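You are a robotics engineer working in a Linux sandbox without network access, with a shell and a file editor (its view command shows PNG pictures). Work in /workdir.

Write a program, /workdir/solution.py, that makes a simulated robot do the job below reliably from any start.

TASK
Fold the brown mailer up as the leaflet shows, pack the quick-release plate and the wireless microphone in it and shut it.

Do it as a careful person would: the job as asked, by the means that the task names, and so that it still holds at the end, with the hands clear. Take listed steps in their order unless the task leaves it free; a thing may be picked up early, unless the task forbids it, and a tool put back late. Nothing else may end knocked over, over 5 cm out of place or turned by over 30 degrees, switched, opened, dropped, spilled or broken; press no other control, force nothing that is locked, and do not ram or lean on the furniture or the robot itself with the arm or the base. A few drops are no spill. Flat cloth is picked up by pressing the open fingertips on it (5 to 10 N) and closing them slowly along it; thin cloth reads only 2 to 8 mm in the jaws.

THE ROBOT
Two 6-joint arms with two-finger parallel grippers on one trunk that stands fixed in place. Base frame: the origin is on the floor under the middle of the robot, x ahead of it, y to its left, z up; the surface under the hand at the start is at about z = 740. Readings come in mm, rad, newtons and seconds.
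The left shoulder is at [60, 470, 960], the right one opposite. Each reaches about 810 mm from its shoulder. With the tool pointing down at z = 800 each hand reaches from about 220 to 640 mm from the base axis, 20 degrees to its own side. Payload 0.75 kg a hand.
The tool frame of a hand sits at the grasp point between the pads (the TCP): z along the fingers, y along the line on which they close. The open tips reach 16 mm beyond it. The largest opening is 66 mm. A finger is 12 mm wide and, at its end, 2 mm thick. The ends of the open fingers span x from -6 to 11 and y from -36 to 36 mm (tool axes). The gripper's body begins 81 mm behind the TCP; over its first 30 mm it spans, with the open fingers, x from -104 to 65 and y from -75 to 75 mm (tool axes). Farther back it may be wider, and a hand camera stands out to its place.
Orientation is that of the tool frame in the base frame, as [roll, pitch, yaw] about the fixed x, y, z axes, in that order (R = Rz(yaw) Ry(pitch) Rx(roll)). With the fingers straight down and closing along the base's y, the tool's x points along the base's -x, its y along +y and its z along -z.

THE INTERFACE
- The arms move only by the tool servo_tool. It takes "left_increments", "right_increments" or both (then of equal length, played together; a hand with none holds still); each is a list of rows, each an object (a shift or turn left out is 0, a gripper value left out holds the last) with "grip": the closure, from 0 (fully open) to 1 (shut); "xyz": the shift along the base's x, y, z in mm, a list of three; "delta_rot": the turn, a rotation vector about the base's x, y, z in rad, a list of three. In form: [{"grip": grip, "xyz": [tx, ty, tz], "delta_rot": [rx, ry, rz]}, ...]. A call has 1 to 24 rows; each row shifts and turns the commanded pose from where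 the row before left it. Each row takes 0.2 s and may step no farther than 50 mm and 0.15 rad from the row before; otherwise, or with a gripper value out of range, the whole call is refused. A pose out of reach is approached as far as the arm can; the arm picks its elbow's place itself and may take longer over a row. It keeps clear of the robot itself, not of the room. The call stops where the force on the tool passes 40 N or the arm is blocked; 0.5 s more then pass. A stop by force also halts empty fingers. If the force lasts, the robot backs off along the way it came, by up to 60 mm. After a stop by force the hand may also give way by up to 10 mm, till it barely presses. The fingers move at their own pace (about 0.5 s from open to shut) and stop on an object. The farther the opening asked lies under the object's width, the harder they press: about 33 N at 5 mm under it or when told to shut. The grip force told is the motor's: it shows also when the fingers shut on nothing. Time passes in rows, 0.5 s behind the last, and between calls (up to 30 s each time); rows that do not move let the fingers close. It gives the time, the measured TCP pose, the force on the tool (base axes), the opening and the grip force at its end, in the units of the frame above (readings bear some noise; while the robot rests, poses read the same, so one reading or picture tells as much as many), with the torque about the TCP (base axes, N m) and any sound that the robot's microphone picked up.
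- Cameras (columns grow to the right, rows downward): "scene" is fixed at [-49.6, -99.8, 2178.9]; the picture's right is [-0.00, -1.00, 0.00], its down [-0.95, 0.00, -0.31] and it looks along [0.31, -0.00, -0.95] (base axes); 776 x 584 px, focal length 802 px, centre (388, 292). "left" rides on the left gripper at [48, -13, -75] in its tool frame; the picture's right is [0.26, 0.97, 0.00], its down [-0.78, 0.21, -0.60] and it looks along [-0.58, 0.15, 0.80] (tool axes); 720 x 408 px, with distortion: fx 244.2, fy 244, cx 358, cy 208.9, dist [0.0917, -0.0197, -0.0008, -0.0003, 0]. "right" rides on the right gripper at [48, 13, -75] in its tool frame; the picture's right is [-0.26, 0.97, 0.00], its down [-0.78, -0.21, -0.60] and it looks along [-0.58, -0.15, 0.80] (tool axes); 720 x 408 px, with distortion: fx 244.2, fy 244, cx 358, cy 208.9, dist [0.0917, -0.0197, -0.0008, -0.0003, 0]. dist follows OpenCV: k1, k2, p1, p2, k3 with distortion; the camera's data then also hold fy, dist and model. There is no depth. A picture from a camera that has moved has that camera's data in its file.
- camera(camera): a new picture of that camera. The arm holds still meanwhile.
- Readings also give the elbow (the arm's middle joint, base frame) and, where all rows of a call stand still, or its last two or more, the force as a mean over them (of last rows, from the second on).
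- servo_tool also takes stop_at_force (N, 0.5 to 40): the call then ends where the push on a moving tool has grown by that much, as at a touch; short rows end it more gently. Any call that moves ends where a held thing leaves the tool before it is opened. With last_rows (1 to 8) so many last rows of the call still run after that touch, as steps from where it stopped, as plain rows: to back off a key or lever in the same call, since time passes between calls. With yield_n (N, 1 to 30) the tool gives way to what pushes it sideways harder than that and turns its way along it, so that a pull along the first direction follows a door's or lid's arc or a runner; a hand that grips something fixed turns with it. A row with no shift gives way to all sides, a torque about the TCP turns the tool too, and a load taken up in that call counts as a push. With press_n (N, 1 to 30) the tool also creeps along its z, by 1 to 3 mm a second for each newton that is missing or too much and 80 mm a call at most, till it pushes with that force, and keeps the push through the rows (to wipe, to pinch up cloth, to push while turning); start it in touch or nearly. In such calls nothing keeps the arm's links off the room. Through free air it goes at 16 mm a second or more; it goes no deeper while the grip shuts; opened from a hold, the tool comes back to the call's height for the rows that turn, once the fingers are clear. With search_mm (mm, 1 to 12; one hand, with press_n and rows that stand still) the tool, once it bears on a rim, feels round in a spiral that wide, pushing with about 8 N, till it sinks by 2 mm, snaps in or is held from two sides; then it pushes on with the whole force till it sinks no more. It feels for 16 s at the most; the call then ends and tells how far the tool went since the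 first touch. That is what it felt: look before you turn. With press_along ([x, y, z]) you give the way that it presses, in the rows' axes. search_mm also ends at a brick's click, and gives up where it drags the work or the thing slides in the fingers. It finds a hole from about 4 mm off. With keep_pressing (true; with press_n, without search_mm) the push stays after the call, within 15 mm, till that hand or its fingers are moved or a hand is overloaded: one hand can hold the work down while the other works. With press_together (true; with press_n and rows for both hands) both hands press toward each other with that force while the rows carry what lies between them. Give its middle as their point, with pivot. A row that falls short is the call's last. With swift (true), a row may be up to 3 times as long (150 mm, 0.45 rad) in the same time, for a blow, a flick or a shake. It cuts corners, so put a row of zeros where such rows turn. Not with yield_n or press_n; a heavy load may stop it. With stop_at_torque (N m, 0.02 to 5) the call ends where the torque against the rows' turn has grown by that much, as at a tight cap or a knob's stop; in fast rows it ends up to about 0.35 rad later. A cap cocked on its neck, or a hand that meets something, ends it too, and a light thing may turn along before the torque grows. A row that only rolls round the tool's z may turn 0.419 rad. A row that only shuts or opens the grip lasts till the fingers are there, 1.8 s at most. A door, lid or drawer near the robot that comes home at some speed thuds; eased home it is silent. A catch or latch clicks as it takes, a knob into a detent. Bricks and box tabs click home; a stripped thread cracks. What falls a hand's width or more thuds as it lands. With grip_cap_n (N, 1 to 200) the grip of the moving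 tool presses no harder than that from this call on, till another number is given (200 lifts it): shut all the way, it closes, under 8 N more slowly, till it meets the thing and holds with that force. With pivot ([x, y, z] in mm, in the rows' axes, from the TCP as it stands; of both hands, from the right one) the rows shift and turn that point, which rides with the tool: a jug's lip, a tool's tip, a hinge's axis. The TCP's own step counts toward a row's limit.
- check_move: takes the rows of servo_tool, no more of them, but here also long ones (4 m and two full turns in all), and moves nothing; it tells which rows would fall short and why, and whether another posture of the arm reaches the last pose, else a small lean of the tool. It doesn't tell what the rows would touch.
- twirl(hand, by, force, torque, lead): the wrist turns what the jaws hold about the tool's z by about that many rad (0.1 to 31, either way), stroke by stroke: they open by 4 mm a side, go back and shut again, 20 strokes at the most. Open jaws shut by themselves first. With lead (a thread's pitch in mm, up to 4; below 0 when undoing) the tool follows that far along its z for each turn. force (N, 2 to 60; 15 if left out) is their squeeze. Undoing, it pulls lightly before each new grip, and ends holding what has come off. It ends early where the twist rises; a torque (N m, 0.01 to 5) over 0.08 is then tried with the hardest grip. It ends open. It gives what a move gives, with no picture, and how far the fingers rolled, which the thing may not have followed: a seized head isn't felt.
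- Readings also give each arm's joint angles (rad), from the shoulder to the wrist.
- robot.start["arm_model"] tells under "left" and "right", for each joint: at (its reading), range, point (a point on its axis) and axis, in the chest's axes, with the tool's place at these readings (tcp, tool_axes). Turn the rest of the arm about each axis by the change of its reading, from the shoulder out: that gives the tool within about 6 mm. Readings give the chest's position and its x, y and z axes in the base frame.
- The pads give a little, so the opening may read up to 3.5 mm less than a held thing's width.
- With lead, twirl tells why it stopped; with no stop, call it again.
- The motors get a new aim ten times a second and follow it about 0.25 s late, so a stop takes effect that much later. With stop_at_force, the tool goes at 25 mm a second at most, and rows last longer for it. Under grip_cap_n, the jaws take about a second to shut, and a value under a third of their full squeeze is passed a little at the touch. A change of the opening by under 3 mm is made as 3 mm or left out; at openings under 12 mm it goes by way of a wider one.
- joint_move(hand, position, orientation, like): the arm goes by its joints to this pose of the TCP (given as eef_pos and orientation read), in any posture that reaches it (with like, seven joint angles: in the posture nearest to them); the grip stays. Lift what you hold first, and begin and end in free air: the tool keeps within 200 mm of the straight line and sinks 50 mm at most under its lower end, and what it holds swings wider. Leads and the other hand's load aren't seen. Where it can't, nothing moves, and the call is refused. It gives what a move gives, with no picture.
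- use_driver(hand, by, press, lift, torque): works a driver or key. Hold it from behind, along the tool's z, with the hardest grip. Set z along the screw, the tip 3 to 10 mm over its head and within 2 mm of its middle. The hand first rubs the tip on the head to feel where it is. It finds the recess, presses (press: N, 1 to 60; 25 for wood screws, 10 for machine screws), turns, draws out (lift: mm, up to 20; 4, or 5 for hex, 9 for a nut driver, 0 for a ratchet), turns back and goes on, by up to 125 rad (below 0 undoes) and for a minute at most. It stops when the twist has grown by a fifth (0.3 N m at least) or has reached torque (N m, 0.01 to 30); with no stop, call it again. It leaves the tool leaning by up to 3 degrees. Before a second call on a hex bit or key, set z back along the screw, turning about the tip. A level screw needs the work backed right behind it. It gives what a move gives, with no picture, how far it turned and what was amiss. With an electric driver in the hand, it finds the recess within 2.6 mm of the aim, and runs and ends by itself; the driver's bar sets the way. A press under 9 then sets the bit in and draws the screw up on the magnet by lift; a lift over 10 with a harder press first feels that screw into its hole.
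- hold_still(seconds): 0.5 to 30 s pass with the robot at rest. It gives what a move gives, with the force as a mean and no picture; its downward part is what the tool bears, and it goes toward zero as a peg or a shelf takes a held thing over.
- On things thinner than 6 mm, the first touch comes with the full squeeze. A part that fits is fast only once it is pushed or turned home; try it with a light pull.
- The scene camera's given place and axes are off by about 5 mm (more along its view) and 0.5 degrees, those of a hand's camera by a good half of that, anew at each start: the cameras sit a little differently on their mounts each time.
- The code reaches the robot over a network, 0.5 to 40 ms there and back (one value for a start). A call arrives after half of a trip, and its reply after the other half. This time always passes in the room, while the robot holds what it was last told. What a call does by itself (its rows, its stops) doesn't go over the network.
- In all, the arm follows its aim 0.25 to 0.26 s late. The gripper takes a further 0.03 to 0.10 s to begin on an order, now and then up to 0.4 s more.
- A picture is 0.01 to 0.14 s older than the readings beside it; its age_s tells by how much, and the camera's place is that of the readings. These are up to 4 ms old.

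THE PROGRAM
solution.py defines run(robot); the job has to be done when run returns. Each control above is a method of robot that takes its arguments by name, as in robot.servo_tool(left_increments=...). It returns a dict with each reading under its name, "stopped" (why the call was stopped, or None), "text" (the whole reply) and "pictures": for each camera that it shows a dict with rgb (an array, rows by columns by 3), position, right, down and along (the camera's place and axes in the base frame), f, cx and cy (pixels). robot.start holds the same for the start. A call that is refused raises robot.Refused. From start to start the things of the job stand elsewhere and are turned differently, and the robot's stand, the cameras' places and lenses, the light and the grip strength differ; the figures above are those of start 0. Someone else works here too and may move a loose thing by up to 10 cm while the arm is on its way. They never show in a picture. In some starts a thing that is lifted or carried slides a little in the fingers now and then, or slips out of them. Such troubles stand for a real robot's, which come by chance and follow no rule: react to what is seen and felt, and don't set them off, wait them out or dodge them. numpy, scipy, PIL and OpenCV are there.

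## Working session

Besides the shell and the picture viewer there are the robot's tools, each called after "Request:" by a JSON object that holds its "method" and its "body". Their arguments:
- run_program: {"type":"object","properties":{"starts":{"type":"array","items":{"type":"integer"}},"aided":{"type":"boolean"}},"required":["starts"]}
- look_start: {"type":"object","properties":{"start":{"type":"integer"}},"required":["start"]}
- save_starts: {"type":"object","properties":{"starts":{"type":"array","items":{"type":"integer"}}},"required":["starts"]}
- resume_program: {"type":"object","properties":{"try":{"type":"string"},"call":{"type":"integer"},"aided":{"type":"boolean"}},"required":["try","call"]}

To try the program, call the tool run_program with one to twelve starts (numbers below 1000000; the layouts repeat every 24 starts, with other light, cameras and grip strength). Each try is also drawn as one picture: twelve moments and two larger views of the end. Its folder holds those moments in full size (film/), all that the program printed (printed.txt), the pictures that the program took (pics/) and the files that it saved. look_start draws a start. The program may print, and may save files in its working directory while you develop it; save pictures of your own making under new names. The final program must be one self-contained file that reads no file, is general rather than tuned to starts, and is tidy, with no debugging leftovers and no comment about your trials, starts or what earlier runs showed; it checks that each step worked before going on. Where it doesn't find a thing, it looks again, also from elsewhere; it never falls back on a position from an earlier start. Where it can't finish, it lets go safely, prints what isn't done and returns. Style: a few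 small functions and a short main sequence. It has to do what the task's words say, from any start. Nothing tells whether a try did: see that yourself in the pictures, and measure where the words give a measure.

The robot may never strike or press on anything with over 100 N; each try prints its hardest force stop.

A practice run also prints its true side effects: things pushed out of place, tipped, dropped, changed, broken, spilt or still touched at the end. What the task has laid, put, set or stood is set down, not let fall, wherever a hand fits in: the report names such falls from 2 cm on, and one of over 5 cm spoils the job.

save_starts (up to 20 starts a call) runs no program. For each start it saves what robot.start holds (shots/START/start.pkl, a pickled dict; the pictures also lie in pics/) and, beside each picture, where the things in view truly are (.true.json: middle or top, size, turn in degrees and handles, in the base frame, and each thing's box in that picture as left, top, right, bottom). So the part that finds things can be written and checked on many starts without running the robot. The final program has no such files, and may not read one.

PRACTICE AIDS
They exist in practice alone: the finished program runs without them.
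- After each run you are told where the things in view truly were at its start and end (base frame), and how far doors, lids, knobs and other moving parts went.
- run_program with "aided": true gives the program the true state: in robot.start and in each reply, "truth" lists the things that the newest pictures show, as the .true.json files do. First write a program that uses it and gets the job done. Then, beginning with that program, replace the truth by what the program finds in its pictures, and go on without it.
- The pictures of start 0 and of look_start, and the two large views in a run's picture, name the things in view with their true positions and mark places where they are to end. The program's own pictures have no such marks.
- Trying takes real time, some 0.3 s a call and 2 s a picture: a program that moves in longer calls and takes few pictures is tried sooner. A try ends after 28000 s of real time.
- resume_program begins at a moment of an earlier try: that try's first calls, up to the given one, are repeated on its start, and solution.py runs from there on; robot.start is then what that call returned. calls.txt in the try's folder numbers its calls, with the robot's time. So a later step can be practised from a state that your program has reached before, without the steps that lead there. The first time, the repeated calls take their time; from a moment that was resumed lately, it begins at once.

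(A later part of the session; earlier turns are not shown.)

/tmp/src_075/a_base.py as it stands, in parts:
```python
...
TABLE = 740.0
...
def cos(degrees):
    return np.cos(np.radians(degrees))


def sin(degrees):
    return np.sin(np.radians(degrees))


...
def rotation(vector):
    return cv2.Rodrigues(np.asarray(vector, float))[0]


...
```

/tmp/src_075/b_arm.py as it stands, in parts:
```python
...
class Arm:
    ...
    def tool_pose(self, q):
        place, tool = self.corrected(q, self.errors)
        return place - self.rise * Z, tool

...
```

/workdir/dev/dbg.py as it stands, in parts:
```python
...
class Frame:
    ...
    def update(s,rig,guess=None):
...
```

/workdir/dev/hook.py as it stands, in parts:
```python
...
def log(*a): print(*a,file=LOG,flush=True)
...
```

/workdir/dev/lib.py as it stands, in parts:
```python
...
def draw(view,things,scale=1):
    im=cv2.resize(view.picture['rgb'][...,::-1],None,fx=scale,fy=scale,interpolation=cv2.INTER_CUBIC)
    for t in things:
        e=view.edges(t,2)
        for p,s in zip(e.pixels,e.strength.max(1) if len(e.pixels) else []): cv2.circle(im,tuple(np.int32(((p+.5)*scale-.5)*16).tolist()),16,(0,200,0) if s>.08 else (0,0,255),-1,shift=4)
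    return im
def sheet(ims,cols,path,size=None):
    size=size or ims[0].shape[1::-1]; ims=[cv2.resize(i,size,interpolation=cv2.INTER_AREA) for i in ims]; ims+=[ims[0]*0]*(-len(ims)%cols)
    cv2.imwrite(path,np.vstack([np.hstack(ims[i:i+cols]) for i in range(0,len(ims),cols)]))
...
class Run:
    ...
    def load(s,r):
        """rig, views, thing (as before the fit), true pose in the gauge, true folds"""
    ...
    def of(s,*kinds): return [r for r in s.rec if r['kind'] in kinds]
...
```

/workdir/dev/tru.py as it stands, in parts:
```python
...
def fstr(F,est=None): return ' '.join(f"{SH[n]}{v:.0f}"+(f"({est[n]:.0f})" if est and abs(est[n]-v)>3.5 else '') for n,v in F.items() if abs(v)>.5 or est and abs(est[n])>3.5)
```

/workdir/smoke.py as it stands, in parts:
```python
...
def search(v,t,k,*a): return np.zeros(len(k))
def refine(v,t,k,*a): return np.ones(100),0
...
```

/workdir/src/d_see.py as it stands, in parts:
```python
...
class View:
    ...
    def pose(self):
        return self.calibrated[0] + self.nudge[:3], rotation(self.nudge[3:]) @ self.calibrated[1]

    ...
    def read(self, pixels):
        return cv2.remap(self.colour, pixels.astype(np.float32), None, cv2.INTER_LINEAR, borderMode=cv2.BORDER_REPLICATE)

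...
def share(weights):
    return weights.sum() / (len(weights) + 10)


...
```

View /workdir/v/a.png

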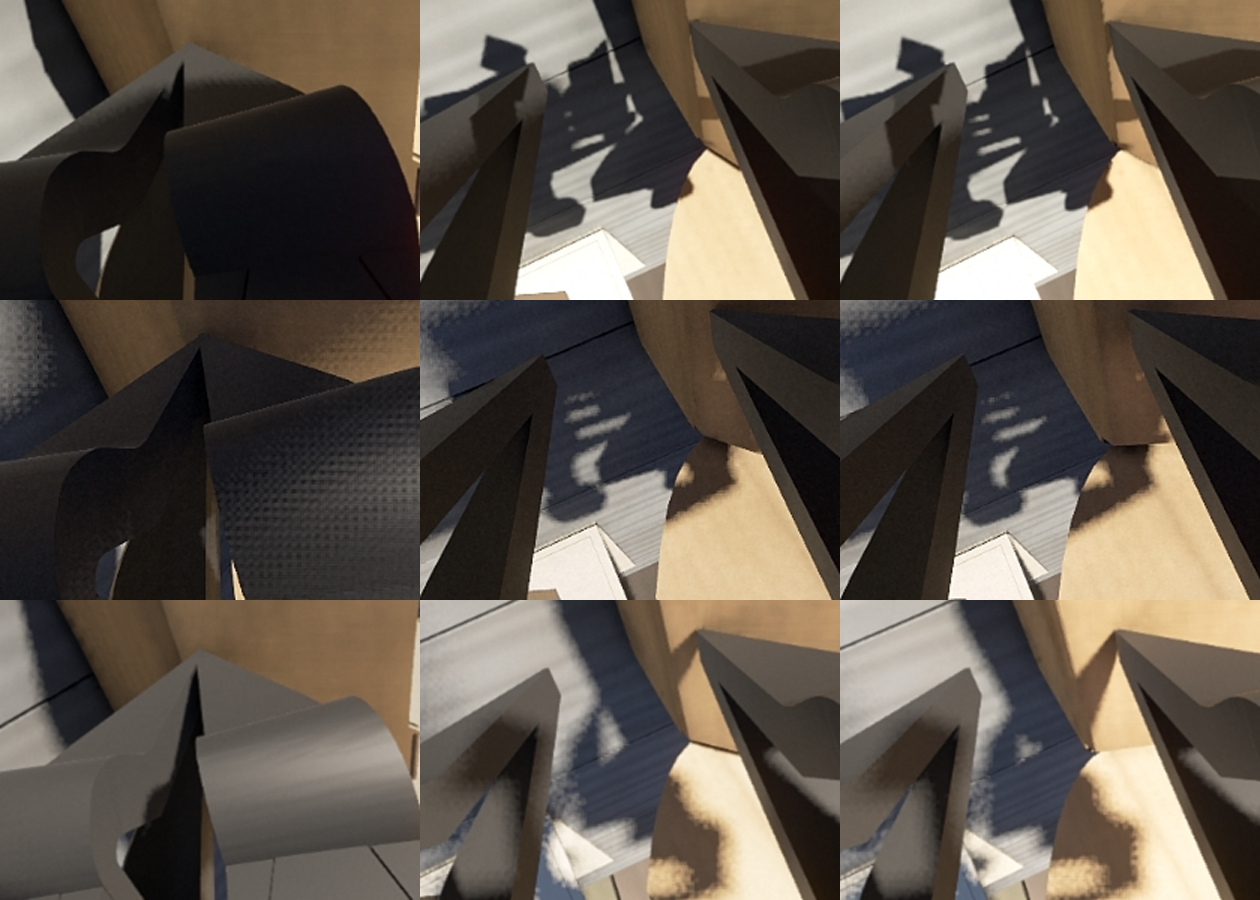

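```bash
cd /workdir && cat src/d_see.py
```

```text
# ---------------------------------------------------------------- seeing

FINGERS = ([(0, 105), (295, 125), (300, 170), (190, 385), (150, 408), (0, 408)],
           [(425, 165), (460, 160), (600, 245), (720, 262), (720, 408), (465, 408)])
GRIPPER = [(0, 0, 0, 15), (0, 35, -10, 25), (0, -35, -10, 25), (0, 40, -50, 35), (0, -40, -50, 35), (0, 50, -90, 35),
           (0, -50, -90, 35), (45, 0, -85, 28), (0, 0, -125, 50), (-80, 0, -125, 42), (0, 0, -175, 42)]

PLATFORM = 180, 830
CELL = 2.5
GRID = np.stack(np.meshgrid(np.arange(20, 860, CELL), np.arange(-650, 650, CELL)), axis=-1)

Edges = namedtuple("Edges", "numbers pixels normals strength")


class Post:
    """The fixed camera and its calibrated errors."""

    sizes = np.array([6, 6, 12, 0.01, 0.01, 0.01])

    def __init__(self, picture):
        self.place, self.axes, self.errors = picture["position"], camera_axes(picture), np.zeros(6)

    def camera_pose(self, _, errors):
        return self.place + self.axes @ errors[:3], self.axes @ rotation(errors[3:])


def arm_balls(arm, q):
    """Balls (x, y, z, radius) that cover an arm."""
    points, (place, axes), gripper = arm.forward(q)[2], arm.tool_pose(q), np.array(GRIPPER, float)
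    links = np.r_[np.linspace(points[1], points[2], 8), np.linspace(points[2], points[4], 8)]
    return np.r_[np.c_[links, np.full(len(links), 48)], np.c_[gripper[:, :3] @ axes.T + place, gripper[:, 3]]]


class View:
    """A picture, where its camera truly is and what the robot hides in it. Hand pictures need open jaws."""

    def __init__(self, rig, camera):
        self.picture = picture = rig.robot.camera(camera=camera)["pictures"][camera]
        smooth = cv2.GaussianBlur(picture["rgb"].astype(np.float32), (0, 0), 0.7)
        self.colour = 0.9 * np.log(smooth + 12) - 0.3 * np.log(272 - smooth)
        self.hidden = np.pad(np.zeros(np.subtract(self.colour.shape[:2], 6), np.uint8), 3, constant_values=1)
        self.balls = np.concatenate([arm_balls(arm, arm.q) for hand, arm in rig.arms.items() if hand != camera])
        self.mount, self.q, self.nudge = rig.arms.get(camera, rig.post), None, np.zeros(6)
        if camera in HANDS:
            tool = camera_axes(picture) @ self.mount.lens[1].T
            self.q = self.mount.inverse(picture["position"] - tool @ self.mount.lens[0], tool, self.mount.q)[0]
            for outline in FINGERS:
                cv2.fillPoly(self.hidden, [np.int32([(360 + SIDE[camera] * (x - 360), y) for x, y in outline])], 1)
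        self.reset()

    def reset(self):
        self.calibrated, self.nudge[:] = self.mount.camera_pose(self.q, self.mount.errors), 0

    def pose(self):
        return self.calibrated[0] + self.nudge[:3], rotation(self.nudge[3:]) @ self.calibrated[1]

    def project(self, points):
        (eye, axes), lens = self.pose(), self.picture
        local = (points - eye) @ axes
        x, y = (local[:, :2] / np.maximum(local[:, 2], 0.4 * np.linalg.norm(local, axis=1))[:, None]).T
        k1, k2, p1, p2, k3 = lens.get("dist", np.zeros(5))
        r = x * x + y * y
        gain = 1 + r * (k1 + r * (k2 + r * k3))
        x, y = x * gain + 2 * p1 * x * y + p2 * (r + 2 * x * x), y * gain + p1 * (r + 2 * y * y) + 2 * p2 * x * y
        return np.c_[lens["cx"] + lens["f"] * x, lens["cy"] + lens.get("fy", lens["f"]) * y]

    def shows(self, points):
        """Which points lie in the picture with no part of the robot before them."""
        eye, axes = self.pose()
        rays, centres = unit(points - eye), self.balls[:, :3] - eye
        along = np.clip(rays @ centres.T, 0, np.linalg.norm(points - eye, axis=1)[:, None])
        clear = np.sum(centres ** 2, axis=1) - 2 * along * (rays @ centres.T) + along ** 2 > self.balls[:, 3] ** 2
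        past_platform = blend(points[:, 0], eye[0], (PLATFORM[1] - points[:, 2]) / (eye[2] - points[:, 2])) > PLATFORM[0]
        return clear.all(axis=1) & past_platform & (rays @ axes[:, 2] > 0.45) & ~self.hides(self.project(points))

    def hides(self, pixels):
        x, y = np.clip(pixels + 0.5, 0, np.subtract(self.hidden.shape[::-1], 1)).astype(int).T
        return self.hidden[y, x].T > 0

    def read(self, pixels):
        return cv2.remap(self.colour, pixels.astype(np.float32), None, cv2.INTER_LINEAR, borderMode=cv2.BORDER_REPLICATE)

    def edges(self, thing, reach):
        """How much the picture looks like the thing's edges, each half pixel up to `reach` from where they should be."""
        numbers, rims, tangents, across, outline = thing.edges(self.pose()[0])
        shown = self.shows(rims) if len(rims) else np.zeros(0, bool)
        if not shown.any():
            return Edges(numbers[shown], np.zeros((0, 2)), np.zeros((0, 2)), np.zeros((0, 4 * reach + 1)))
        pixels = self.project(rims[shown])
        along = unit(self.project((rims + tangents)[shown]) - pixels)
        normals = along[:, ::-1] * [1, -1]
        normals *= np.sign(np.sum((self.project((rims + across)[shown]) - pixels) * normals, axis=1))[:, None]
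        line = pixels[:, None] + normals[:, None] * np.arange(-reach - 3, reach + 3.1, 0.5)[:, None]
        colours = sum(self.read(line + k * along[:, None]) for k in (-1, 0, 1)) / 3
        steps = -8 * gaussian_filter1d(colours, 2, axis=1, order=1)
        strength = np.where(outline[shown, None], thing.contrast(steps), 0.6 * np.abs(steps[..., 1]))
        strength[cv2.dilate(np.uint8(self.hides(line)), np.ones((1, 7))) > 0] = 0
        return Edges(numbers[shown], pixels, normals, np.clip(strength[:, 6:-6], 0, None))


def edge_system(views, thing, knobs, reach):
    """The edge strengths of all views, and how many pixels each edge moves when a knob is turned by its size."""
    edges = [view.edges(thing, reach) for view in views]

    def positions():
        points = thing.points()
        return np.concatenate([np.sum(view.project(points[e.numbers]) * e.normals, axis=1) for view, e in zip(views, edges)])
    before, columns = positions(), []
    for values, key, size in knobs:
        values[key] += size / 100
        columns.append(100 * (positions() - before))
        values[key] -= size / 100
    return np.concatenate([e.strength for e in edges]), np.array(columns).T


def turn_knobs(knobs, amounts):
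    for (values, key, size), amount in zip(knobs, amounts):
        values[key] += size * amount
    return amounts


def search(views, thing, knobs, reach=45):
    """Turns the knobs, by up to a few of their sizes, to where the most edges fall on the model's."""
    strength, motion = edge_system(views, thing, knobs, reach)
    if not len(strength):
        return np.zeros(len(knobs))
    strength = np.pad(np.minimum(cv2.dilate(strength, np.ones((1, 7))), 0.25), ((0, 0), (1, 1)))
    random = np.random.default_rng(0)
    tries = 0.7 * random.normal(size=(3000, len(knobs)))
    for _ in range(8):
        columns = np.clip(np.rint(2 * (tries @ motion.T + reach)) + 1, 0, 4 * reach + 2).astype(int)
        scores = strength[np.arange(len(motion)), columns].sum(axis=1) - 0.15 * np.sum(tries ** 2, axis=1)
        best = tries[np.argsort(-scores)[:60]]
        a, b, c = best[random.integers(60, size=(3, 1200))]
        tries = np.r_[best, a + (b - c) / 2 + 0.02 * random.normal(size=a.shape)]
    return turn_knobs(knobs, best[0])


def refine(views, thing, knobs, turned=0):
    """Settles the knobs on the nearest edges. Returns each sample's support (0 to 1) and the information on the knobs."""
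    turned = turned + np.zeros(len(knobs))
    for spread in (4, 3, 2, 1.5, 1.2, 1):
        reach = int(3 * spread)
        strength, motion = edge_system(views, thing, knobs, reach)
        offsets = np.linspace(-reach, reach, 4 * reach + 1)[1:-1]
        before, middle, after = strength[:, :-2], strength[:, 1:-1], strength[:, 2:]
        merit = ((middle >= before) & (middle > after)) * np.minimum(middle, 0.3) * np.exp(-(offsets / spread) ** 2 / 4.5)
        peak = np.arange(len(merit)), merit.argmax(axis=1)
        misses = offsets[peak[1]] + np.clip((before - after) / (before - 2 * middle + after - 1e-9), -1, 1)[peak] / 4
        weights = (merit[peak] > 0) * np.clip((middle[peak] - 0.04) / 0.12, 0, 1) / (1 + (misses / spread) ** 2) ** 2
        information = motion.T @ (motion * weights[:, None]) + np.eye(len(knobs))
        turned += turn_knobs(knobs, np.linalg.solve(information, motion.T @ (weights * misses) - turned))
    return weights, information


def from_above(views, height):
    """Each picture laid onto the grid at a height over the table, and which of the grid's points it shows."""
    points = np.c_[GRID.reshape(-1, 2), np.full(GRID.size // 2, TABLE + height)]
    for view in views:
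        shown = view.shows(points) & (unit(points - view.pose()[0])[:, 2] < -0.35)
        yield view.read(view.project(points).reshape(GRID.shape)), cv2.erode(np.uint8(shown).reshape(GRID.shape[:2]), disc(5))


def disc(radius):
    return cv2.getStructuringElement(cv2.MORPH_ELLIPSE, (2 * round(radius / CELL) + 1,) * 2)


def outline_scores(views, thing, tolerance, yaws):
    """How well the outline of a flat thing shows, for each yaw and each point of the grid."""
    maps, cover = np.zeros((16, *GRID.shape[:2]), np.float32), 1
    for colour, shown in from_above(views, thing.thickness / 2):
        by_y, by_x = np.gradient(cv2.GaussianBlur(colour, (0, 0), 0.8), CELL, axis=(0, 1))
        for k in range(16):
            strength = thing.contrast(-9 * (cos(22.5 * k) * by_x + sin(22.5 * k) * by_y))
            maps[k] += cv2.dilate(np.float32(shown * np.clip(strength, 0, 0.25)), disc(tolerance)) * shown
        cover += shown
    thing.pose[:] = 0
    _, rims, _, across, outline = thing.edges(1e5 * Z)
    rims, facings = rims[outline][::2, :2] / CELL, np.degrees(np.arctan2(across[:, 1], across[:, 0]))[outline][::2]
    margin = int(np.linalg.norm(rims, axis=1).max()) + 1
    maps = np.pad(maps / cover, ((0, 0), (margin, margin), (margin, margin)))
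    for yaw in yaws:
        corners = margin + np.rint(rims @ turn(Z, yaw)[:2, :2].T).astype(int)
        yield sum(maps[round((facing + yaw) / 22.5) % 16, j:j + cover.shape[0], i:i + cover.shape[1]]
                  for (i, j), facing in zip(corners, facings))


def print_scores(views, thing, yaws):
    """How well the pale marks on a thing's top stand out, for each yaw and each point of the grid."""
    pale, cover = 0, 1
    for colour, shown in from_above(views, thing.thickness):
        pale += shown * np.minimum(cv2.morphologyEx(colour.mean(axis=2), cv2.MORPH_TOPHAT, disc(9)), 0.25)
        cover += shown

    def mean(patch, yaw):
        inside = cv2.fillPoly(np.zeros((41, 41), np.float32), [np.int32(16 * (20 + patch @ turn(Z, yaw)[:2, :2].T / CELL))], 1, shift=4)
        return cv2.filter2D(pale / cover, -1, inside / inside.sum())
    for yaw in yaws:
        plain = np.max([mean(patch, yaw) for patch in thing.plains], axis=0)
        yield np.sqrt(np.prod([np.maximum(mean(mark, yaw) - plain, 0) for mark in thing.marks], axis=0))


def places(views, thing, tolerance, count):
    """The best scores of a flat thing anywhere on the table, each with its pose."""
    yaws = np.linspace(-180, 180, max(36, int(np.abs(thing.samples).max() / 3)), endpoint=False)
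    scores = np.array(list(outline_scores(views, thing, tolerance, yaws)))
    if thing.marks:
        scores *= 0.02 + np.array(list(print_scores(views, thing, yaws)))
    for _ in range(count):
        k, j, i = np.unravel_index(scores.argmax(), scores.shape)
        yield scores[k, j, i], np.r_[GRID[j, i], np.radians(yaws[k])]
        scores[:, np.linalg.norm(GRID - GRID[j, i], axis=2) < 50] = 0


def sightings(views, blank, doubt):
    """Where each camera is by its own picture of the flat blank, and the weights of that finding."""
    sizes = doubt * np.repeat([15, 0.05], 3)
    for view in views:
        knobs = [(view.nudge, k, size) for k, size in enumerate(sizes)]
        support, information = refine([view], blank, knobs, search([view], blank, knobs))
        if support.sum() > max(25, 0.35 * len(support)):
            spread = np.linalg.inv(information) * np.outer(sizes, sizes) + np.diag(np.repeat([0.4, 0.0015], 3) ** 2)
            yield view, *view.pose(), np.linalg.cholesky(np.linalg.inv(spread)).T


def calibrate(rig, views, blank):
    """Finds the errors of arms and cameras, and the blank's place, that explain all pictures together."""
    mounts = [*rig.arms.values(), rig.post]
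    sizes = np.concatenate([mount.sizes for mount in mounts] + [(50, 50, 0.2)])
    cuts = np.cumsum([len(mount.sizes) for mount in mounts])
    x = before = np.concatenate([mount.errors for mount in mounts] + [NONE]) / sizes
    prior = block_diag(np.eye(cuts[-1]) if rig.certainty is None else rig.certainty, np.eye(3))

    def misfits(x):
        *errors, moved = np.split(x * sizes, cuts)
        back, centre = rotation(-moved[2] * Z), np.r_[blank.pose[:2], TABLE]
        yield prior @ (x - before)
        for view, place, axes, weight in found:
            p, r = view.mount.camera_pose(view.q, errors[mounts.index(view.mount)])
            miss = weight @ np.r_[back @ (p - centre - moved * [1, 1, 0]) + centre - place, turn_between(axes, back @ r)]
            yield miss * np.sqrt(np.log1p(miss @ miss / 24) / (miss @ miss / 24 + 1e-12))
    for doubt in (1, 0.3):
        found = list(sightings(views, blank, doubt))
        result = least_squares(lambda x: np.concatenate(list(misfits(x))), x, method="lm", ftol=1e-4)
        *errors, moved = np.split(result.x * sizes, cuts)
        blank.pose += moved
        x = np.r_[result.x[:-3], NONE]
        for mount, part in zip(mounts, errors):
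            mount.errors = part
        for view in views:
            view.reset()
    for arm in rig.arms.values():
        arm.rise = 0.0
        arm.rest_at(arm.q, arm.goal.gap, arm.way)
    rig.certainty = np.linalg.cholesky(np.linalg.inv(np.linalg.inv(result.jac.T @ result.jac)[:-3, :-3])).T
    return [sighting[0] for sighting, miss in zip(found, result.fun[len(x):].reshape(-1, 6)) if miss @ miss < 16]


def pose_knobs(thing, shift, spin):
    return [(thing.pose, k, size) for k, size in enumerate((shift, shift, spin))]


def share(weights):
    return weights.sum() / (len(weights) + 10)


def fit(views, thing, shift, spin, others=()):
    """Moves a thing onto its edges near where it is believed to lie. Returns the share of them that show."""
    knobs = pose_knobs(thing, shift, spin)
    search(views, thing, knobs, 30)
    return share(refine(views, thing, pose_knobs(thing, shift / 2, spin / 2) + list(others))[0])


def locate(views, item, avoid):
    """Finds an item anywhere on the table but at the places to avoid."""
    fits = [(0, *item.pose)]
    for score, item.pose[:] in list(places(views, item, 6, 3 + len(avoid))):
        if all(np.linalg.norm((item.pose - place)[:2]) > 45 for place in avoid):
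            fits.append((score * fit(views, item, 10, 0.15), *item.pose))
    item.pose[:] = max(fits)[1:]


def agreement(view, thing):
    """The share of the thing's edges that one picture shows about where they should be."""
    strength = view.edges(thing, 3).strength
    return np.sum(strength.max(axis=1) > 0.08) / (len(strength) + 3)


def support(views, thing):
    """The evidence for the thing as it is believed to lie: edges that show count for it, missing ones against."""
    strength = np.concatenate([view.edges(thing, 2).strength for view in views]) * np.exp(-np.linspace(-1, 1, 9) ** 2 / 2)
    return np.sum(np.clip(strength.max(axis=1) / 0.16, 0, 1) - 0.4)


def scan(views, box, name, angles):
    """Sets one fold to the angle that the pictures support best."""
    scores = []
    for angle in angles:
        box.folds[name] = angle
        scores.append(support(views, box))
    box.folds[name] = angles[np.argmax(scores)]


def track(views, box, changed):
    """Follows the mailer's place and folds. The changed folds are looked for over their whole range."""
    folds = [(box.folds, name, 3) for name in box.panels if name != "base" and "top" not in name]
    if fit(views, box, 12, 0.05, folds) < 0.3:
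        box.pose[:] = max((fit(views, box, 12, 0.05), *box.pose) for box.pose[:] in [box.pose.copy(), *(pose for _, pose in places(views, box, 12, 2))])[1:]
    for name in changed:
        scan(views, box, name, np.arange(0, 121, 2.0))
    nudges = [(view.nudge, k, size) for view in views for k, size in enumerate(np.repeat([0.7, 0.002], 3))]
    return share(refine(views, box, pose_knobs(box, 5, 0.02) + folds + nudges)[0])
```

```bash
cd /workdir && export OMP_NUM_THREADS=1 OPENBLAS_NUM_THREADS=1 && cat dev/tru.py; grep -v '^    \.' runs/078_start91/log.txt | cut -c1-150 | head -70
```

```text
TN={'front':'front wall','back':'back wall','lid':'lid','tuck':'tuck flap'}; SH={'front':'F','back':'B','lid':'L','tuck':'T'}
for _h in HANDS:
    for _a,_b,_c in (('front ear','front ear','fe'),('back ear','back ear','be'),('wing','lid wing','w'),('outer','outer wall','o'),('top','wall top','t'),('inner','inner wall','i')): TN[f'{_h} {_a}']=f'{_h} {_b}'; SH[f'{_h} {_a}']=_h[0]+_c
def true_folds(T): return {n:T['brown mailer '+m]['now'] for n,m in TN.items() if 'brown mailer '+m in T}
def true_pose(T):
    piv={'back wall':(0,61.5),'front wall':(0,-61.5),'left outer wall':(-98.2,0),'right outer wall':(98.2,0)}; A=[];B=[]; F=true_folds(T)
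    for k,v in piv.items():
        if 'brown mailer '+k in T: A.append(complex(*v)); B.append(complex(*T['brown mailer '+k]['pivot'][:2]))
    for h,s in SIDE.items():
        if abs(F.get(h+' outer',9))<1:
            for k,u in (('wall top',161.3),('inner wall',168)):
                if f'brown mailer {h} {k}' in T: A.append(-s*u); B.append(complex(*T[f'brown mailer {h} {k}']['pivot'][:2]))
    if 'brown mailer' in T: A.append(0); B.append(complex(*T['brown mailer']['centre'][:2]))
    if len(A)<2: return None
    A=np.array(A);B=np.array(B); r=np.sum((B-B.mean())*np.conj(A-A.mean())); r/=abs(r); c=B.mean()-r*A.mean()
    return np.array([c.real,c.imag,np.angle(r)])
def gauged(G,p): return np.r_[rotation(G[2]*Z)[:2,:2]@(p[:2]-[350,0])+[350,0]+G[:2],p[2]+G[2]]
def gauge(est,p):
    a=wrap(est[2]-p[2]); return np.r_[est[:2]-gauged(np.r_[0,0,a],p)[:2],a]
def perr(a,b,per=2*np.pi): return '[%.1f %.1f %.1f]'%(*(a-b)[:2],np.degrees(wrap((a-b)[2],per)))
def fstr(F,est=None): return ' '.join(f"{SH[n]}{v:.0f}"+(f"({est[n]:.0f})" if est and abs(est[n]-v)>3.5 else '') for n,v in F.items() if abs(v)>.5 or est and abs(est[n])>3.5)
# survey call 0 t 0
  cal 10 / 13 gauge [-7.2 0.7 -0.2] 2s
  locate quick at [476.0, 329.0, 748.0] err [2.8 -3.1 0.0]
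  locate micro at [406.0, -409.0, 749.0] err [3.1 -0.2 0.6]
# parkL call 28 t 24.5
  peer 0.93 at [476.0, 329.0, 748.0] err [3.5 0.2 -0.7]
# parkR call 44 t 54.5
  peer 0.92 at [406.0, -409.0, 749.0] err [4.3 -1.7 0.3]
# line call 60 t 72.6
   touch -2.9(-2.9) -0.8(-0.8)
  look 0.71 at (420 92 177.0)  err [0.8 0.5 0.2] lfe0
   touch -2.7(+0.2) -0.3(+0.5)
  look 0.71 at (370 75 -144.5)  err [0.3 0.5 0.1] lfe0(5) lo0(4) li0(-4)
   touch -2.8(-0.2) -0.1(+0.2)
  look 0.72 at (345 57 -122.0)  err [1.5 0.5 0.0] 
   touch -2.9(-0.1) 0.1(+0.1)
  look 0.77 at (323 4 -90.2)  err [1.5 0.3 -0.0] 
  cal 18 / 21 gauge [-1.8 -0.1 -0.3] 3s
# back call 188 t 240.1
   touch -0.5(-0.5) 0.4(+0.4)
  look 0.65 at (326 10 -90.7)  err [0.1 0.0 -0.1] lbe18 rbe26
  look 0.70 at (324 8 -91.2)  err [0.5 -0.2 -0.0] lfe1 lbe43 lw1 lo1 rbe42
  look 0.55 at (324 8 -91.6)  err [1.2 0.4 -0.0] L-0(-5) lfe1 lbe1 lw1
# front call 248 t 344.5
   touch -0.7(-0.2) 0.1(-0.3)
  look 0.59 at (429 -1 -91.2)  err [0.8 0.1 -0.1] F1 L-0(-5) lfe1 lbe1 lw1 rbe1
   touch -0.3(+0.3) 0.2(+0.1)
  look 0.50 at (435 9 -94.5)  err [0.8 0.1 0.0] L-0(-5) lfe20 lbe1 lw1 rfe22 rbe1
   touch -0.7(-0.4) -0.0(-0.2)
  look 0.52 at (437 3 -91.1)  err [0.5 0.0 -0.1] L-0(-5) lfe20 lbe1 lw1 rfe22 rbe1
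  look 0.52 at (434 6 -91.6)  err [0.7 -0.7 0.0] F-1 L-0(-4) lfe42 lbe1 lw1 rfe42 rbe1
  look 0.56 at (399 5 -91.7)  err [0.6 0.4 -0.1] F68 L-0(-7) T0(4) lfe1 lbe1 lw1 rfe1 rbe1
# earsR call 345 t 502.2
  look 0.55 at (400 4 -91.7)  err [0.9 0.5 0.0] F66 lfe1 lbe1 lw1 rfe87 rbe83
# earsL call 371 t 553.1
  look 0.54 at (401 5 -91.7)  err [1.1 0.4 -0.0] F66 lfe86 lbe84 lw1 rfe87 rbe83
# inner call 397 t 603.3
   touch -1.0(-0.4) -0.1(-0.1)
  look 0.50 at (398 8 -91.7)  err [1.6 -0.1 -0.0] F66 lfe85 lbe84 lw1 lo1 lt1 li26 rfe87 rbe83 rt1 ri19
# lockR call 417 t 631.8
   pic 116 F84 B80 L-1 lfe93 lbe89 lw1 lt1 li25 rfe89 rbe89 ro88 rt1 ri22 F [-9.0, -8.5, 5.1]
   pic 119 F84 B81 L-1 lfe99 lbe95 lw1 lo1 li25 rfe90 rbe90 ro90 rt3 ri23 F [8.7, 9.6, -3.9]
   pic 122 F85 B82 L-1 lfe110 lbe104 lw1 lo1 rfe105 rbe98 ro91 rt6 ri24 F [-7.7, -13.7, 3.2]
   pic 125 F85 B82 L-1 lfe110 lbe104 lw1 lo1 rfe121 rbe106 ro92 rt28 ri32 F [-4.4, -15.6, 9.4]
   pic 128 F85 B83 L-1 lfe110 lbe104 lw1 lo1 rfe119 rbe106 ro92 rt67 ri30 F [-5.9, -14.3, 11.6]
   pic 131 F85 B83 L-1 lfe110 lbe104 lw1 lo1 rfe111 rbe102 ro92 rt74 ri29 F [-8.4, -13.4, 15.8]
END call 471 t 717.8
```

```bash
cd /workdir && export OMP_NUM_THREADS=1 OPENBLAS_NUM_THREADS=1 && cat > t31.py <<'EOF'
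exec(open('dev/lib.py').read())
ims=[]
for s in ('91','115','154'):
    R=Run('078_start'+s)
    for r in R.of('roll')[1:2]:
        rig,V,th,p,F=R.load(r); th.pose[:]=p; th.folds.update(F); print(s,p,fstr(F))
        ims+=[draw(v,[th]) for v in V[:2]]
sheet(ims,2,'v/a.png',(640,362))
EOF
python3 t31.py
```

```text
91 [401.5  18.   -1.6] F84 B81 L-1 lfe99 lbe95 lw1 lo1 li25 rfe90 rbe90 ro90 rt3 ri23
115 [398.5   4.3  -1.5] F84 B85 L-1 lfe97 lbe94 lo1 rbe95 ro91 rt6 ri32
154 [401.7   1.9  -1.6] F84 B84 lfe95 lbe91 rfe93 rbe93 ro91 rt8 ri36
```

View /workdir/v/a.png

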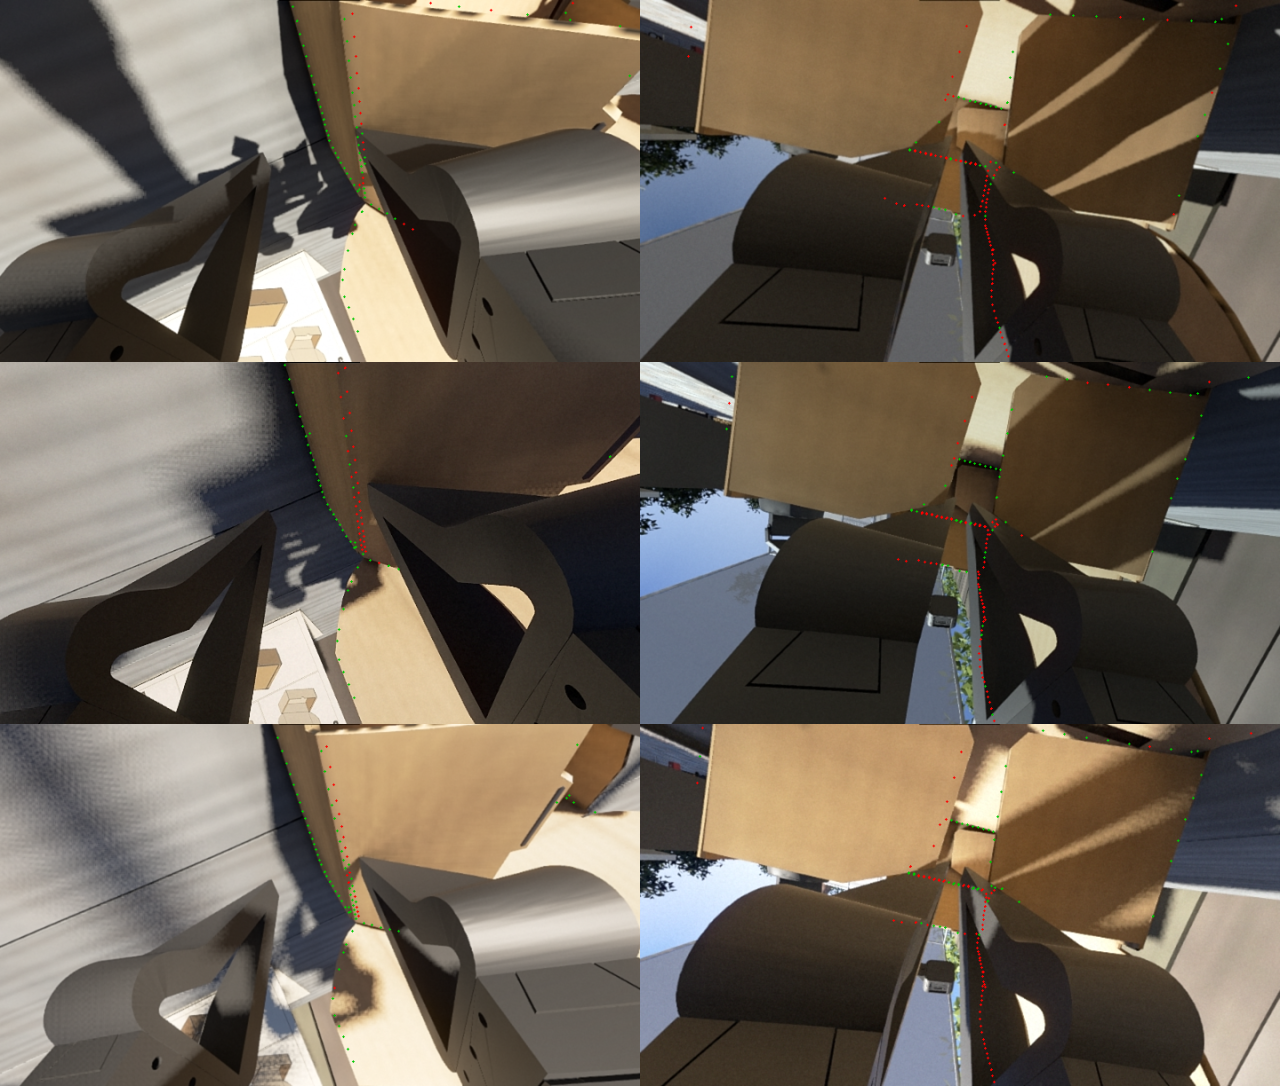

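```bash
cd /workdir && export OMP_NUM_THREADS=1 OPENBLAS_NUM_THREADS=1 && cat > t32.py <<'EOF'
exec(open('dev/lib.py').read())
import re
for d in sorted(glob.glob('runs/'+sys.argv[1]+'_start*')):
    R=Run(d[5:]); L=open(d+'/log.txt').read(); print(d)
    for k,r in enumerate(R.of('roll')[:int(sys.argv[2])]):
        rig,V,th,p,F=R.load(r); bel=th.pose.copy(); th.pose[:]=p; th.folds.update(F); v=V[0]; arm=v.mount
        gap=0 if k==0 else 44
        def tip(n):
            place,ax=arm.tool_pose(v.q); eye=v.calibrated[0]; Rn=rotation(n[3:]); place=Rn@(place-eye)+eye+n[:3]; ax=Rn@ax
            out=[]
            for x in(-6,4):
                t=place+ax@[x,gap/2,16]; out.append(rotation(-p[2]*Z)@(t-[*p[:2],TABLE]))
            return np.array(out)
        t0=tip(np.zeros(6))
        knobs=[(v.nudge,i,s) for i,s in enumerate(np.repeat([3,.015],3))]; w,_=refine([v],th,knobs); t1=tip(v.nudge)
        o,t,i=(F.get('right '+n,0) for n in('outer','top','inner')); knee=np.array([98.2+63.1*cos(o)+6.7*cos(o+t),1.5+63.1*sin(o)+6.7*sin(o+t)]); a=o+t+i
        M=np.array([[cos(a),sin(a)],[sin(a),-cos(a)]])
        print('  ',k,'slid',(rotation(-p[2]*Z)@np.r_[(p-bel)[:2],0])[:2],'%.1f'%np.degrees(p[2]-bel[2]),'%3.0f %3.0f %3.0f'%(o,t,i),'read tip',t0[1],'d,off',M@(t0[1,[0,2]]-knee),M@(t0[0,[0,2]]-knee),'seen',M@(t1[1,[0,2]]-knee),'%.2f'%share(w),'F%.0f B%.0f'%(F['front'],F['back']))
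EOF
python3 t32.py 078 4
```

```text
runs/078_start115
   0 slid [-0.2 -0. ] 0.0  90   4  24 read tip [96.2 -7.6 77.7] d,off [6.1 2.3] [6.1 2.2] seen [6.4 3.1] 0.26 F84 B84
   1 slid [-4.2  1.1] 0.1  91   6  32 read tip [95.8 -5.6 81.1] d,off [8.2 5.6] [10.2  8.4] seen [9.2 6.3] 0.40 F84 B85
   2 slid [-6.3 -0.1] -0.8  92  20  43 read tip [89.2 -5.6 78.1] d,off [7.4 4.6] [8.1 7.8] seen [7.9 4.3] 0.34 F84 B85
   3 slid [-6.3 -0.7] -1.0  91  49  43 read tip [ 78.7 -10.1  72.3] d,off [12.7  4.2] [12.  8.] seen [13.   3.1] 0.27 F84 B85
runs/078_start135
runs/078_start139
   0 slid [-2.9  1.1] 0.3  90   1  23 read tip [ 96.9 -10.2  78.5] d,off [6.9 2.1] [6.9 2. ] seen [6.4 3.7] 0.23 F88 B85
   1 slid [-7.3  3.1] 0.7  90   4  26 read tip [98.8 -9.4 79.5] d,off [6.4 5.5] [8.6 7.9] seen [7.  5.6] 0.40 F88 B85
   2 slid [-9.1  2. ] 0.0  90  18  40 read tip [92.6 -9.7 77.3] d,off [5.9 3.8] [6.9 7. ] seen [6.1 3.1] 0.27 F88 B85
   3 slid [-9.7  1.6] -0.3  90  48  40 read tip [ 81.9 -13.2  72.4] d,off [10.9  3.2] [10.3  7. ] seen [11.5  2.4] 0.23 F88 B85
runs/078_start146
   0 slid [-1.4 -0.6] 0.3  90   2  23 read tip [96.  -8.5 78.5] d,off [7.2 1.8] [7.2 1.7] seen [7.3 1.3] 0.26 F86 B86
   1 slid [-6.4  2.3] 0.9  90   4  26 read tip [97.2 -8.6 79.3] d,off [7.  3.9] [9.2 6.4] seen [9.8 5.9] 0.41 F87 B86
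   2 slid [-7.6  1.2] 0.2  90  24  39 read tip [89.6 -8.5 77.3] d,off [7.7 3.6] [8.3 6.8] seen [7.9 4.8] 0.31 F87 B86
   3 slid [-8.   0.6] -0.0  90  52  41 read tip [ 78.4 -13.3  72. ] d,off [13.8  4.2] [12.8  8. ] seen [14.3  4.4] 0.27 F87 B87
runs/078_start152
   0 slid [-1.2 -0.2] 0.2  90   1  23 read tip [96.4 -8.1 79.4] d,off [8.2 1.6] [8.2 1.5] seen [8.8 2.9] 0.21 F86 B85
   1 slid [-6.3  1.1] 0.4  90   4  26 read tip [97.2 -7.  80.7] d,off [8.1 4.7] [10.6  7. ] seen [8.5 4.4] 0.43 F86 B85
   2 slid [-10.7   0.6] -0.6  90  15  40 read tip [91.  -7.1 78.8] d,off [8.4 3.5] [9.8 6.6] seen [8.7 3.4] 0.41 F86 B86
   3 slid [-11.1   0.6] -0.7  90  47  41 read tip [83.1 -9.3 73.5] d,off [9.8 4. ] [9.3 7.8] seen [9.9 3.6] 0.25 F87 B86
runs/078_start154
   0 slid [-0.5  0.7] 0.1  90   6  28 read tip [95.5 -8.8 78.1] d,off [6.5 2.6] [6.5 2.5] seen [6.4 3.3] 0.24 F84 B83
   1 slid [-3.2  1.5] 0.5  91   8  36 read tip [93.6 -7.2 82.1] d,off [9.9 5.4] [11.5  8.4] seen [10.5  4.6] 0.49 F84 B84
   2 slid [-3.6  1.3] -0.0  92  21  47 read tip [83.1 -8.5 79.4] d,off [12.8  4.5] [13.2  7.9] seen [13.7  3.7] 0.30 F84 B84Traceback (most recent call last):
  File "/workdir/t32.py", line 18, in <module>
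    print('  ',k,'slid',(rotation(-p[2]*Z)@np.r_[(p-bel)[:2],0])[:2],'%.1f'%np.degrees(p[2]-bel[2]),'%3.0f %3.0f %3.0f'%(o,t,i),'read tip',t0[1],'d,off',M@(t0[1,[0,2]]-knee),M@(t0[0,[0,2]]-knee),'seen',M@(t1[1,[0,2]]-knee),'%.2f'%share(w),'F%.0f B%.0f'%(F['front'],F['back']))
                                                                                                                                                                                                                                                              ~^^^^^^^^^
KeyError: 'front'
```

```bash
cd /workdir && export OMP_NUM_THREADS=1 OPENBLAS_NUM_THREADS=1 && sed -i "s/F\['front'\],F\['back'\]/F.get('front',0),F.get('back',0)/" t32.py && python3 t32.py 078 6 | sed -n '/start154/,$p'
```

```text
runs/078_start154
   0 slid [-0.5  0.7] 0.1  90   6  28 read tip [95.5 -8.8 78.1] d,off [6.5 2.6] [6.5 2.5] seen [6.4 3.3] 0.24 F84 B83
   1 slid [-3.2  1.5] 0.5  91   8  36 read tip [93.6 -7.2 82.1] d,off [9.9 5.4] [11.5  8.4] seen [10.5  4.6] 0.49 F84 B84
   2 slid [-3.6  1.3] -0.0  92  21  47 read tip [83.1 -8.5 79.4] d,off [12.8  4.5] [13.2  7.9] seen [13.7  3.7] 0.30 F84 B84
   3 slid [-3.6  1.2] -0.0  92  44  48 read tip [ 73.8 -14.2  72. ] d,off [17.7  4. ] [16.8  7.8] seen [18.6  2.8] 0.28 F0 B84
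   4 slid [-3.6  1.2] -0.0  91  60  48 read tip [ 72.  -14.2  65.2] d,off [18.7  4. ] [17.   7.6] seen [19.9  3.7] 0.28 F0 B84
   5 slid [-3.6  1.3] -0.0  90  78  47 read tip [ 67.9 -11.7  54.9] d,off [25.7  4.5] [23.1  7.7] seen [26.9  3.2] 0.22 F84 B84
runs/078_start159
   0 slid [-1.8  2.3] 0.3  90   3  23 read tip [ 96.4 -10.8  78.8] d,off [7.2 2.6] [7.2 2.6] seen [7.7 3.9] 0.23 F89 B84
   1 slid [-4.7  3.5] 0.7  90   6  31 read tip [96.3 -9.3 81. ] d,off [8.2 5.3] [10.2  8.1] seen [8.4 4.6] 0.38 F89 B85
   2 slid [-8.8  2.3] -0.4  90  19  42 read tip [89.5 -9.3 78.7] d,off [9.  3.9] [9.9 7.1] seen [9.4 3.7] 0.32 F89 B85
   3 slid [-9.4  1.9] -0.7  90  48  42 read tip [ 80.3 -13.2  72.3] d,off [12.5  3.4] [11.8  7.2] seen [13.2  2.4] 0.24 F90 B85
   4 slid [-9.4  1.9] -0.7  90  66  42 read tip [ 78.  -13.4  66. ] d,off [13.4  2.9] [11.8  6.5] seen [13.9  3.2] 0.27 F90 B85
   5 slid [-9.4  1.9] -0.7  87  87  41 read tip [ 73.3 -11.5  54.3] d,off [23.9  3.5] [21.4  6.8] seen [24.5  2.8] 0.28 F90 B85
runs/078_start91
   0 slid [-5.1  1.8] 0.2  88   1  22 read tip [100.2 -11.1  77.1] d,off [5.3 2.4] [5.3 2.4] seen [5.6 3.6] 0.23 F84 B80
   1 slid [-10.4   3.3] 0.5  90   3  23 read tip [102.6  -9.9  75.9] d,off [1.9 6.7] [4.5 8.9] seen [2.  5.2] 0.46 F84 B81
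   2 slid [-19.7   1.3] -0.6  91   6  24 read tip [99.9 -9.9 76. ] d,off [2.1 5.8] [4.6 8. ] seen [2.2 4.4] 0.47 F85 B82
   3 slid [-19.7   1.3] -0.6  92  28  32 read tip [94.  -9.6 74.4] d,off [0.5 4.3] [1.7 8. ] seen [1.  4.4] 0.34 F85 B82
   4 slid [-19.7   1.3] -0.6  92  67  30 read tip [89.9 -9.9 69.9] d,off [-0.5  2.8] [-1.5  6.8] seen [1.1 1.1] 0.26 F85 B83
   5 slid [-19.7   1.3] -0.6  92  74  29 read tip [81.  -6.9 67.2] d,off [8.2 3.2] [6.9 7.3] seen [10.   2.9] 0.31 F85 B83
```

```bash
cd /workdir; python3 - <<'EOF'
import re,glob
for d in sorted(glob.glob('runs/076_start*')):
    L=open(d+'/log.txt').read().split('# lockR')[1].split('# lockL')[0]; out=[]; c=[]
    for l in L.split('\n'):
        g=lambda k:(re.search(r' %s(-?\d+)'%k,l) or [0,'-'])[1]
        if 'clamp_ears' in l: c.append(l.split()[3][1:])
        if c and ('close_side' in l or 'roll_again' in l): out.append(f"{'>'.join(c)} F{g('F')} B{g('B')} t{g('rt')}"); c=[]
    print(d[-3:],' | '.join(out))
for d in sorted(glob.glob('runs/078_start*')):
    L=open(d+'/log.txt').read().split('# lockR')[1]
    print(d[-3:],re.findall(r'clamp_ears (\S+)',L),re.findall(r'pic \d+ (F\d+)? ?(B\d+)?',L)[:1],re.findall(r'raise_side (\S+)',L))
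EOF
grep -h "look" runs/07[5-8]_start*/log.txt | grep " B[0-9]" | grep -v "ro[1-9][0-9]" | cut -c1-140 | head
```

```text
113 [-2,-1,2]>[-1,-1,-2]w5.9 F87 B85 t72 | [-2,1,-2]>[-2,-3,5] F91 B83 t74
122 [-2,-1,1]>[-2,0,-3]w6.2 F86 B87 t70 | [-1,1,-3]>[7,3,4] F- B90 t23 | [-1,0,0]w64.8>[-2,-1,-4] F90 B91 t71
127 [-2,0,2]w64.6>[-2,0,-3]w6.5 F91 B88 t72 | [-3,0,-3]>[-1,-3,6]w9.1 F91 B84 t77
135 [-2,-1,1]>[-1,-2,-1]w6.7 F85 B83 t69 | [-2,1,0]>[-1,0,-3]w6.6 F88 B88 t61 | [-1,-1,0]w64.9>[-1,0,-3]w6.7 F88 B89 t58 | [-1,-1,0]>[0,0,-3]w6.4 F87 B89 t57 | [-2,0,0]>[0,0,-3]w6.3 F88 B88 t57
140 [-1,-1,2]>[-1,-1,-1] F88 B87 t73 | [-1,1,-2]>[-2,-3,7] F91 B84 t79
141 [-2,-2,1]>[-1,-1,-2]w6.7 F86 B85 t70 | [-1,1,-3]>[5,1,3] F- B91 t23 | [-3,1,0]>[-2,-1,-4] F89 B89 t72
t91 [-2,0,1]>[-1,0,-1]w6.0 F83 B83 t63 | [-1,-1,0]>[-1,0,-3] F88 B88 t53 | [-1,0,1]>[-1,-1,-2] F89 B89 t51 | [0,0,1]>[-1,1,-2]w6.7 F87 B90 t50 | [0,0,1]>[-1,0,-2]w6.2 F87 B90 t50
t94 [-1,-1,3]>[-2,-1,-2]w5.9 F86 B86 t72 | [0,0,-2]>[7,0,6] F- B91 t77
115 ['l[-2,-1,2]', 'l[-1,-1,-1]'] [('F84', 'B84')] ['r[0,-5,-2]', 'r[-1,1,-1]']
135 [] [] ['r[1,-10,-3]', 'r[0,0,0]']
139 ['l[-1,-1,2]w64.3', 'l[-1,-1,-3]w5.8'] [('F88', 'B85')] ['r[0,-6,-2]', 'r[-3,2,-1]']
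146 ['l[-3,-2,2]', 'l[-2,-1,-3]w5.8'] [('F86', 'B86')] ['r[-1,-3,-2]', 'r[-1,2,-2]']
152 ['l[-1,0,1]', 'l[-2,0,-2]w6.6'] [('F86', 'B85')] ['r[1,-4,0]', 'r[-1,1,-1]']
154 ['l[-1,1,1]', 'l[-1,-1,-1]'] [('F84', 'B83')] ['r[0,-5,-1]', 'r[-1,2,-1]']
159 ['l[0,0,2]', 'l[0,0,-2]'] [('F89', 'B84')] ['r[0,-9,-2]', 'r[-1,2,-1]']
t91 ['l[-2,0,1]', 'l[0,-1,-1]w6.0'] [('F84', 'B80')] ['r[-2,-10,-3]', 'r[-3,1,-2]']
  look 0.50 4.2s at (397 -3 -89.2)  err [0.7 0.0 -0.2] F66 B59 L-1 lfe86 lbe85 rfe86 rbe84
  look 0.42 4.3s at (394 -4 -88.9)  err [0.5 0.1 -0.1] F66 B60 lfe86 lbe85 lt1 li22 rfe86 rbe84 rt1 ri23(19)
  look 0.63 4.4s at (316 -11 -88.1)  err [0.4 0.2 -0.0] B65 lbe1 rfe1 rbe1 rw1
  look 0.62 5.7s at (317 -6 -88.7)  err [1.0 -0.5 0.1] B64 lbe1 rw1
  look 0.63 5.2s at (396 -7 -88.9)  err [0.4 -0.6 -0.1] F68 B58(62) L-0(-8) T0(10) lfe1 lbe1 rfe1 rbe1 rw1
  look 0.60 3.6s at (396 -8 -88.8)  err [1.4 -0.1 -0.1] F66 B58 L-0 T0(6) lfe1 lbe1 rfe88 rbe82 rw1
  look 0.58 4.4s at (398 -6 -88.9)  err [1.7 -0.4 0.0] F65 B58 T0(8) lfe87 lbe84 lw0(4) rfe88 rbe82 rw1(5)
  look 0.49 4.4s at (396 -7 -89.1)  err [1.1 0.0 0.0] F65 B58 T0(8) lfe86 lbe84 lt1 li21 rfe87 rbe82 rw1 ro1 rt1 ri23
  look 0.57 at (398 -8 -90.7)  err [-0.1 0.0 0.2] F65 B58 lfe1 lbe1 rfe88 rbe82(77) ri-0(5)
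  look 0.56 at (399 -7 -90.7)  err [-0.1 0.1 0.1] F65 B57 lfe87 lbe83 rfe88 rbe82 ri-0(4)
```

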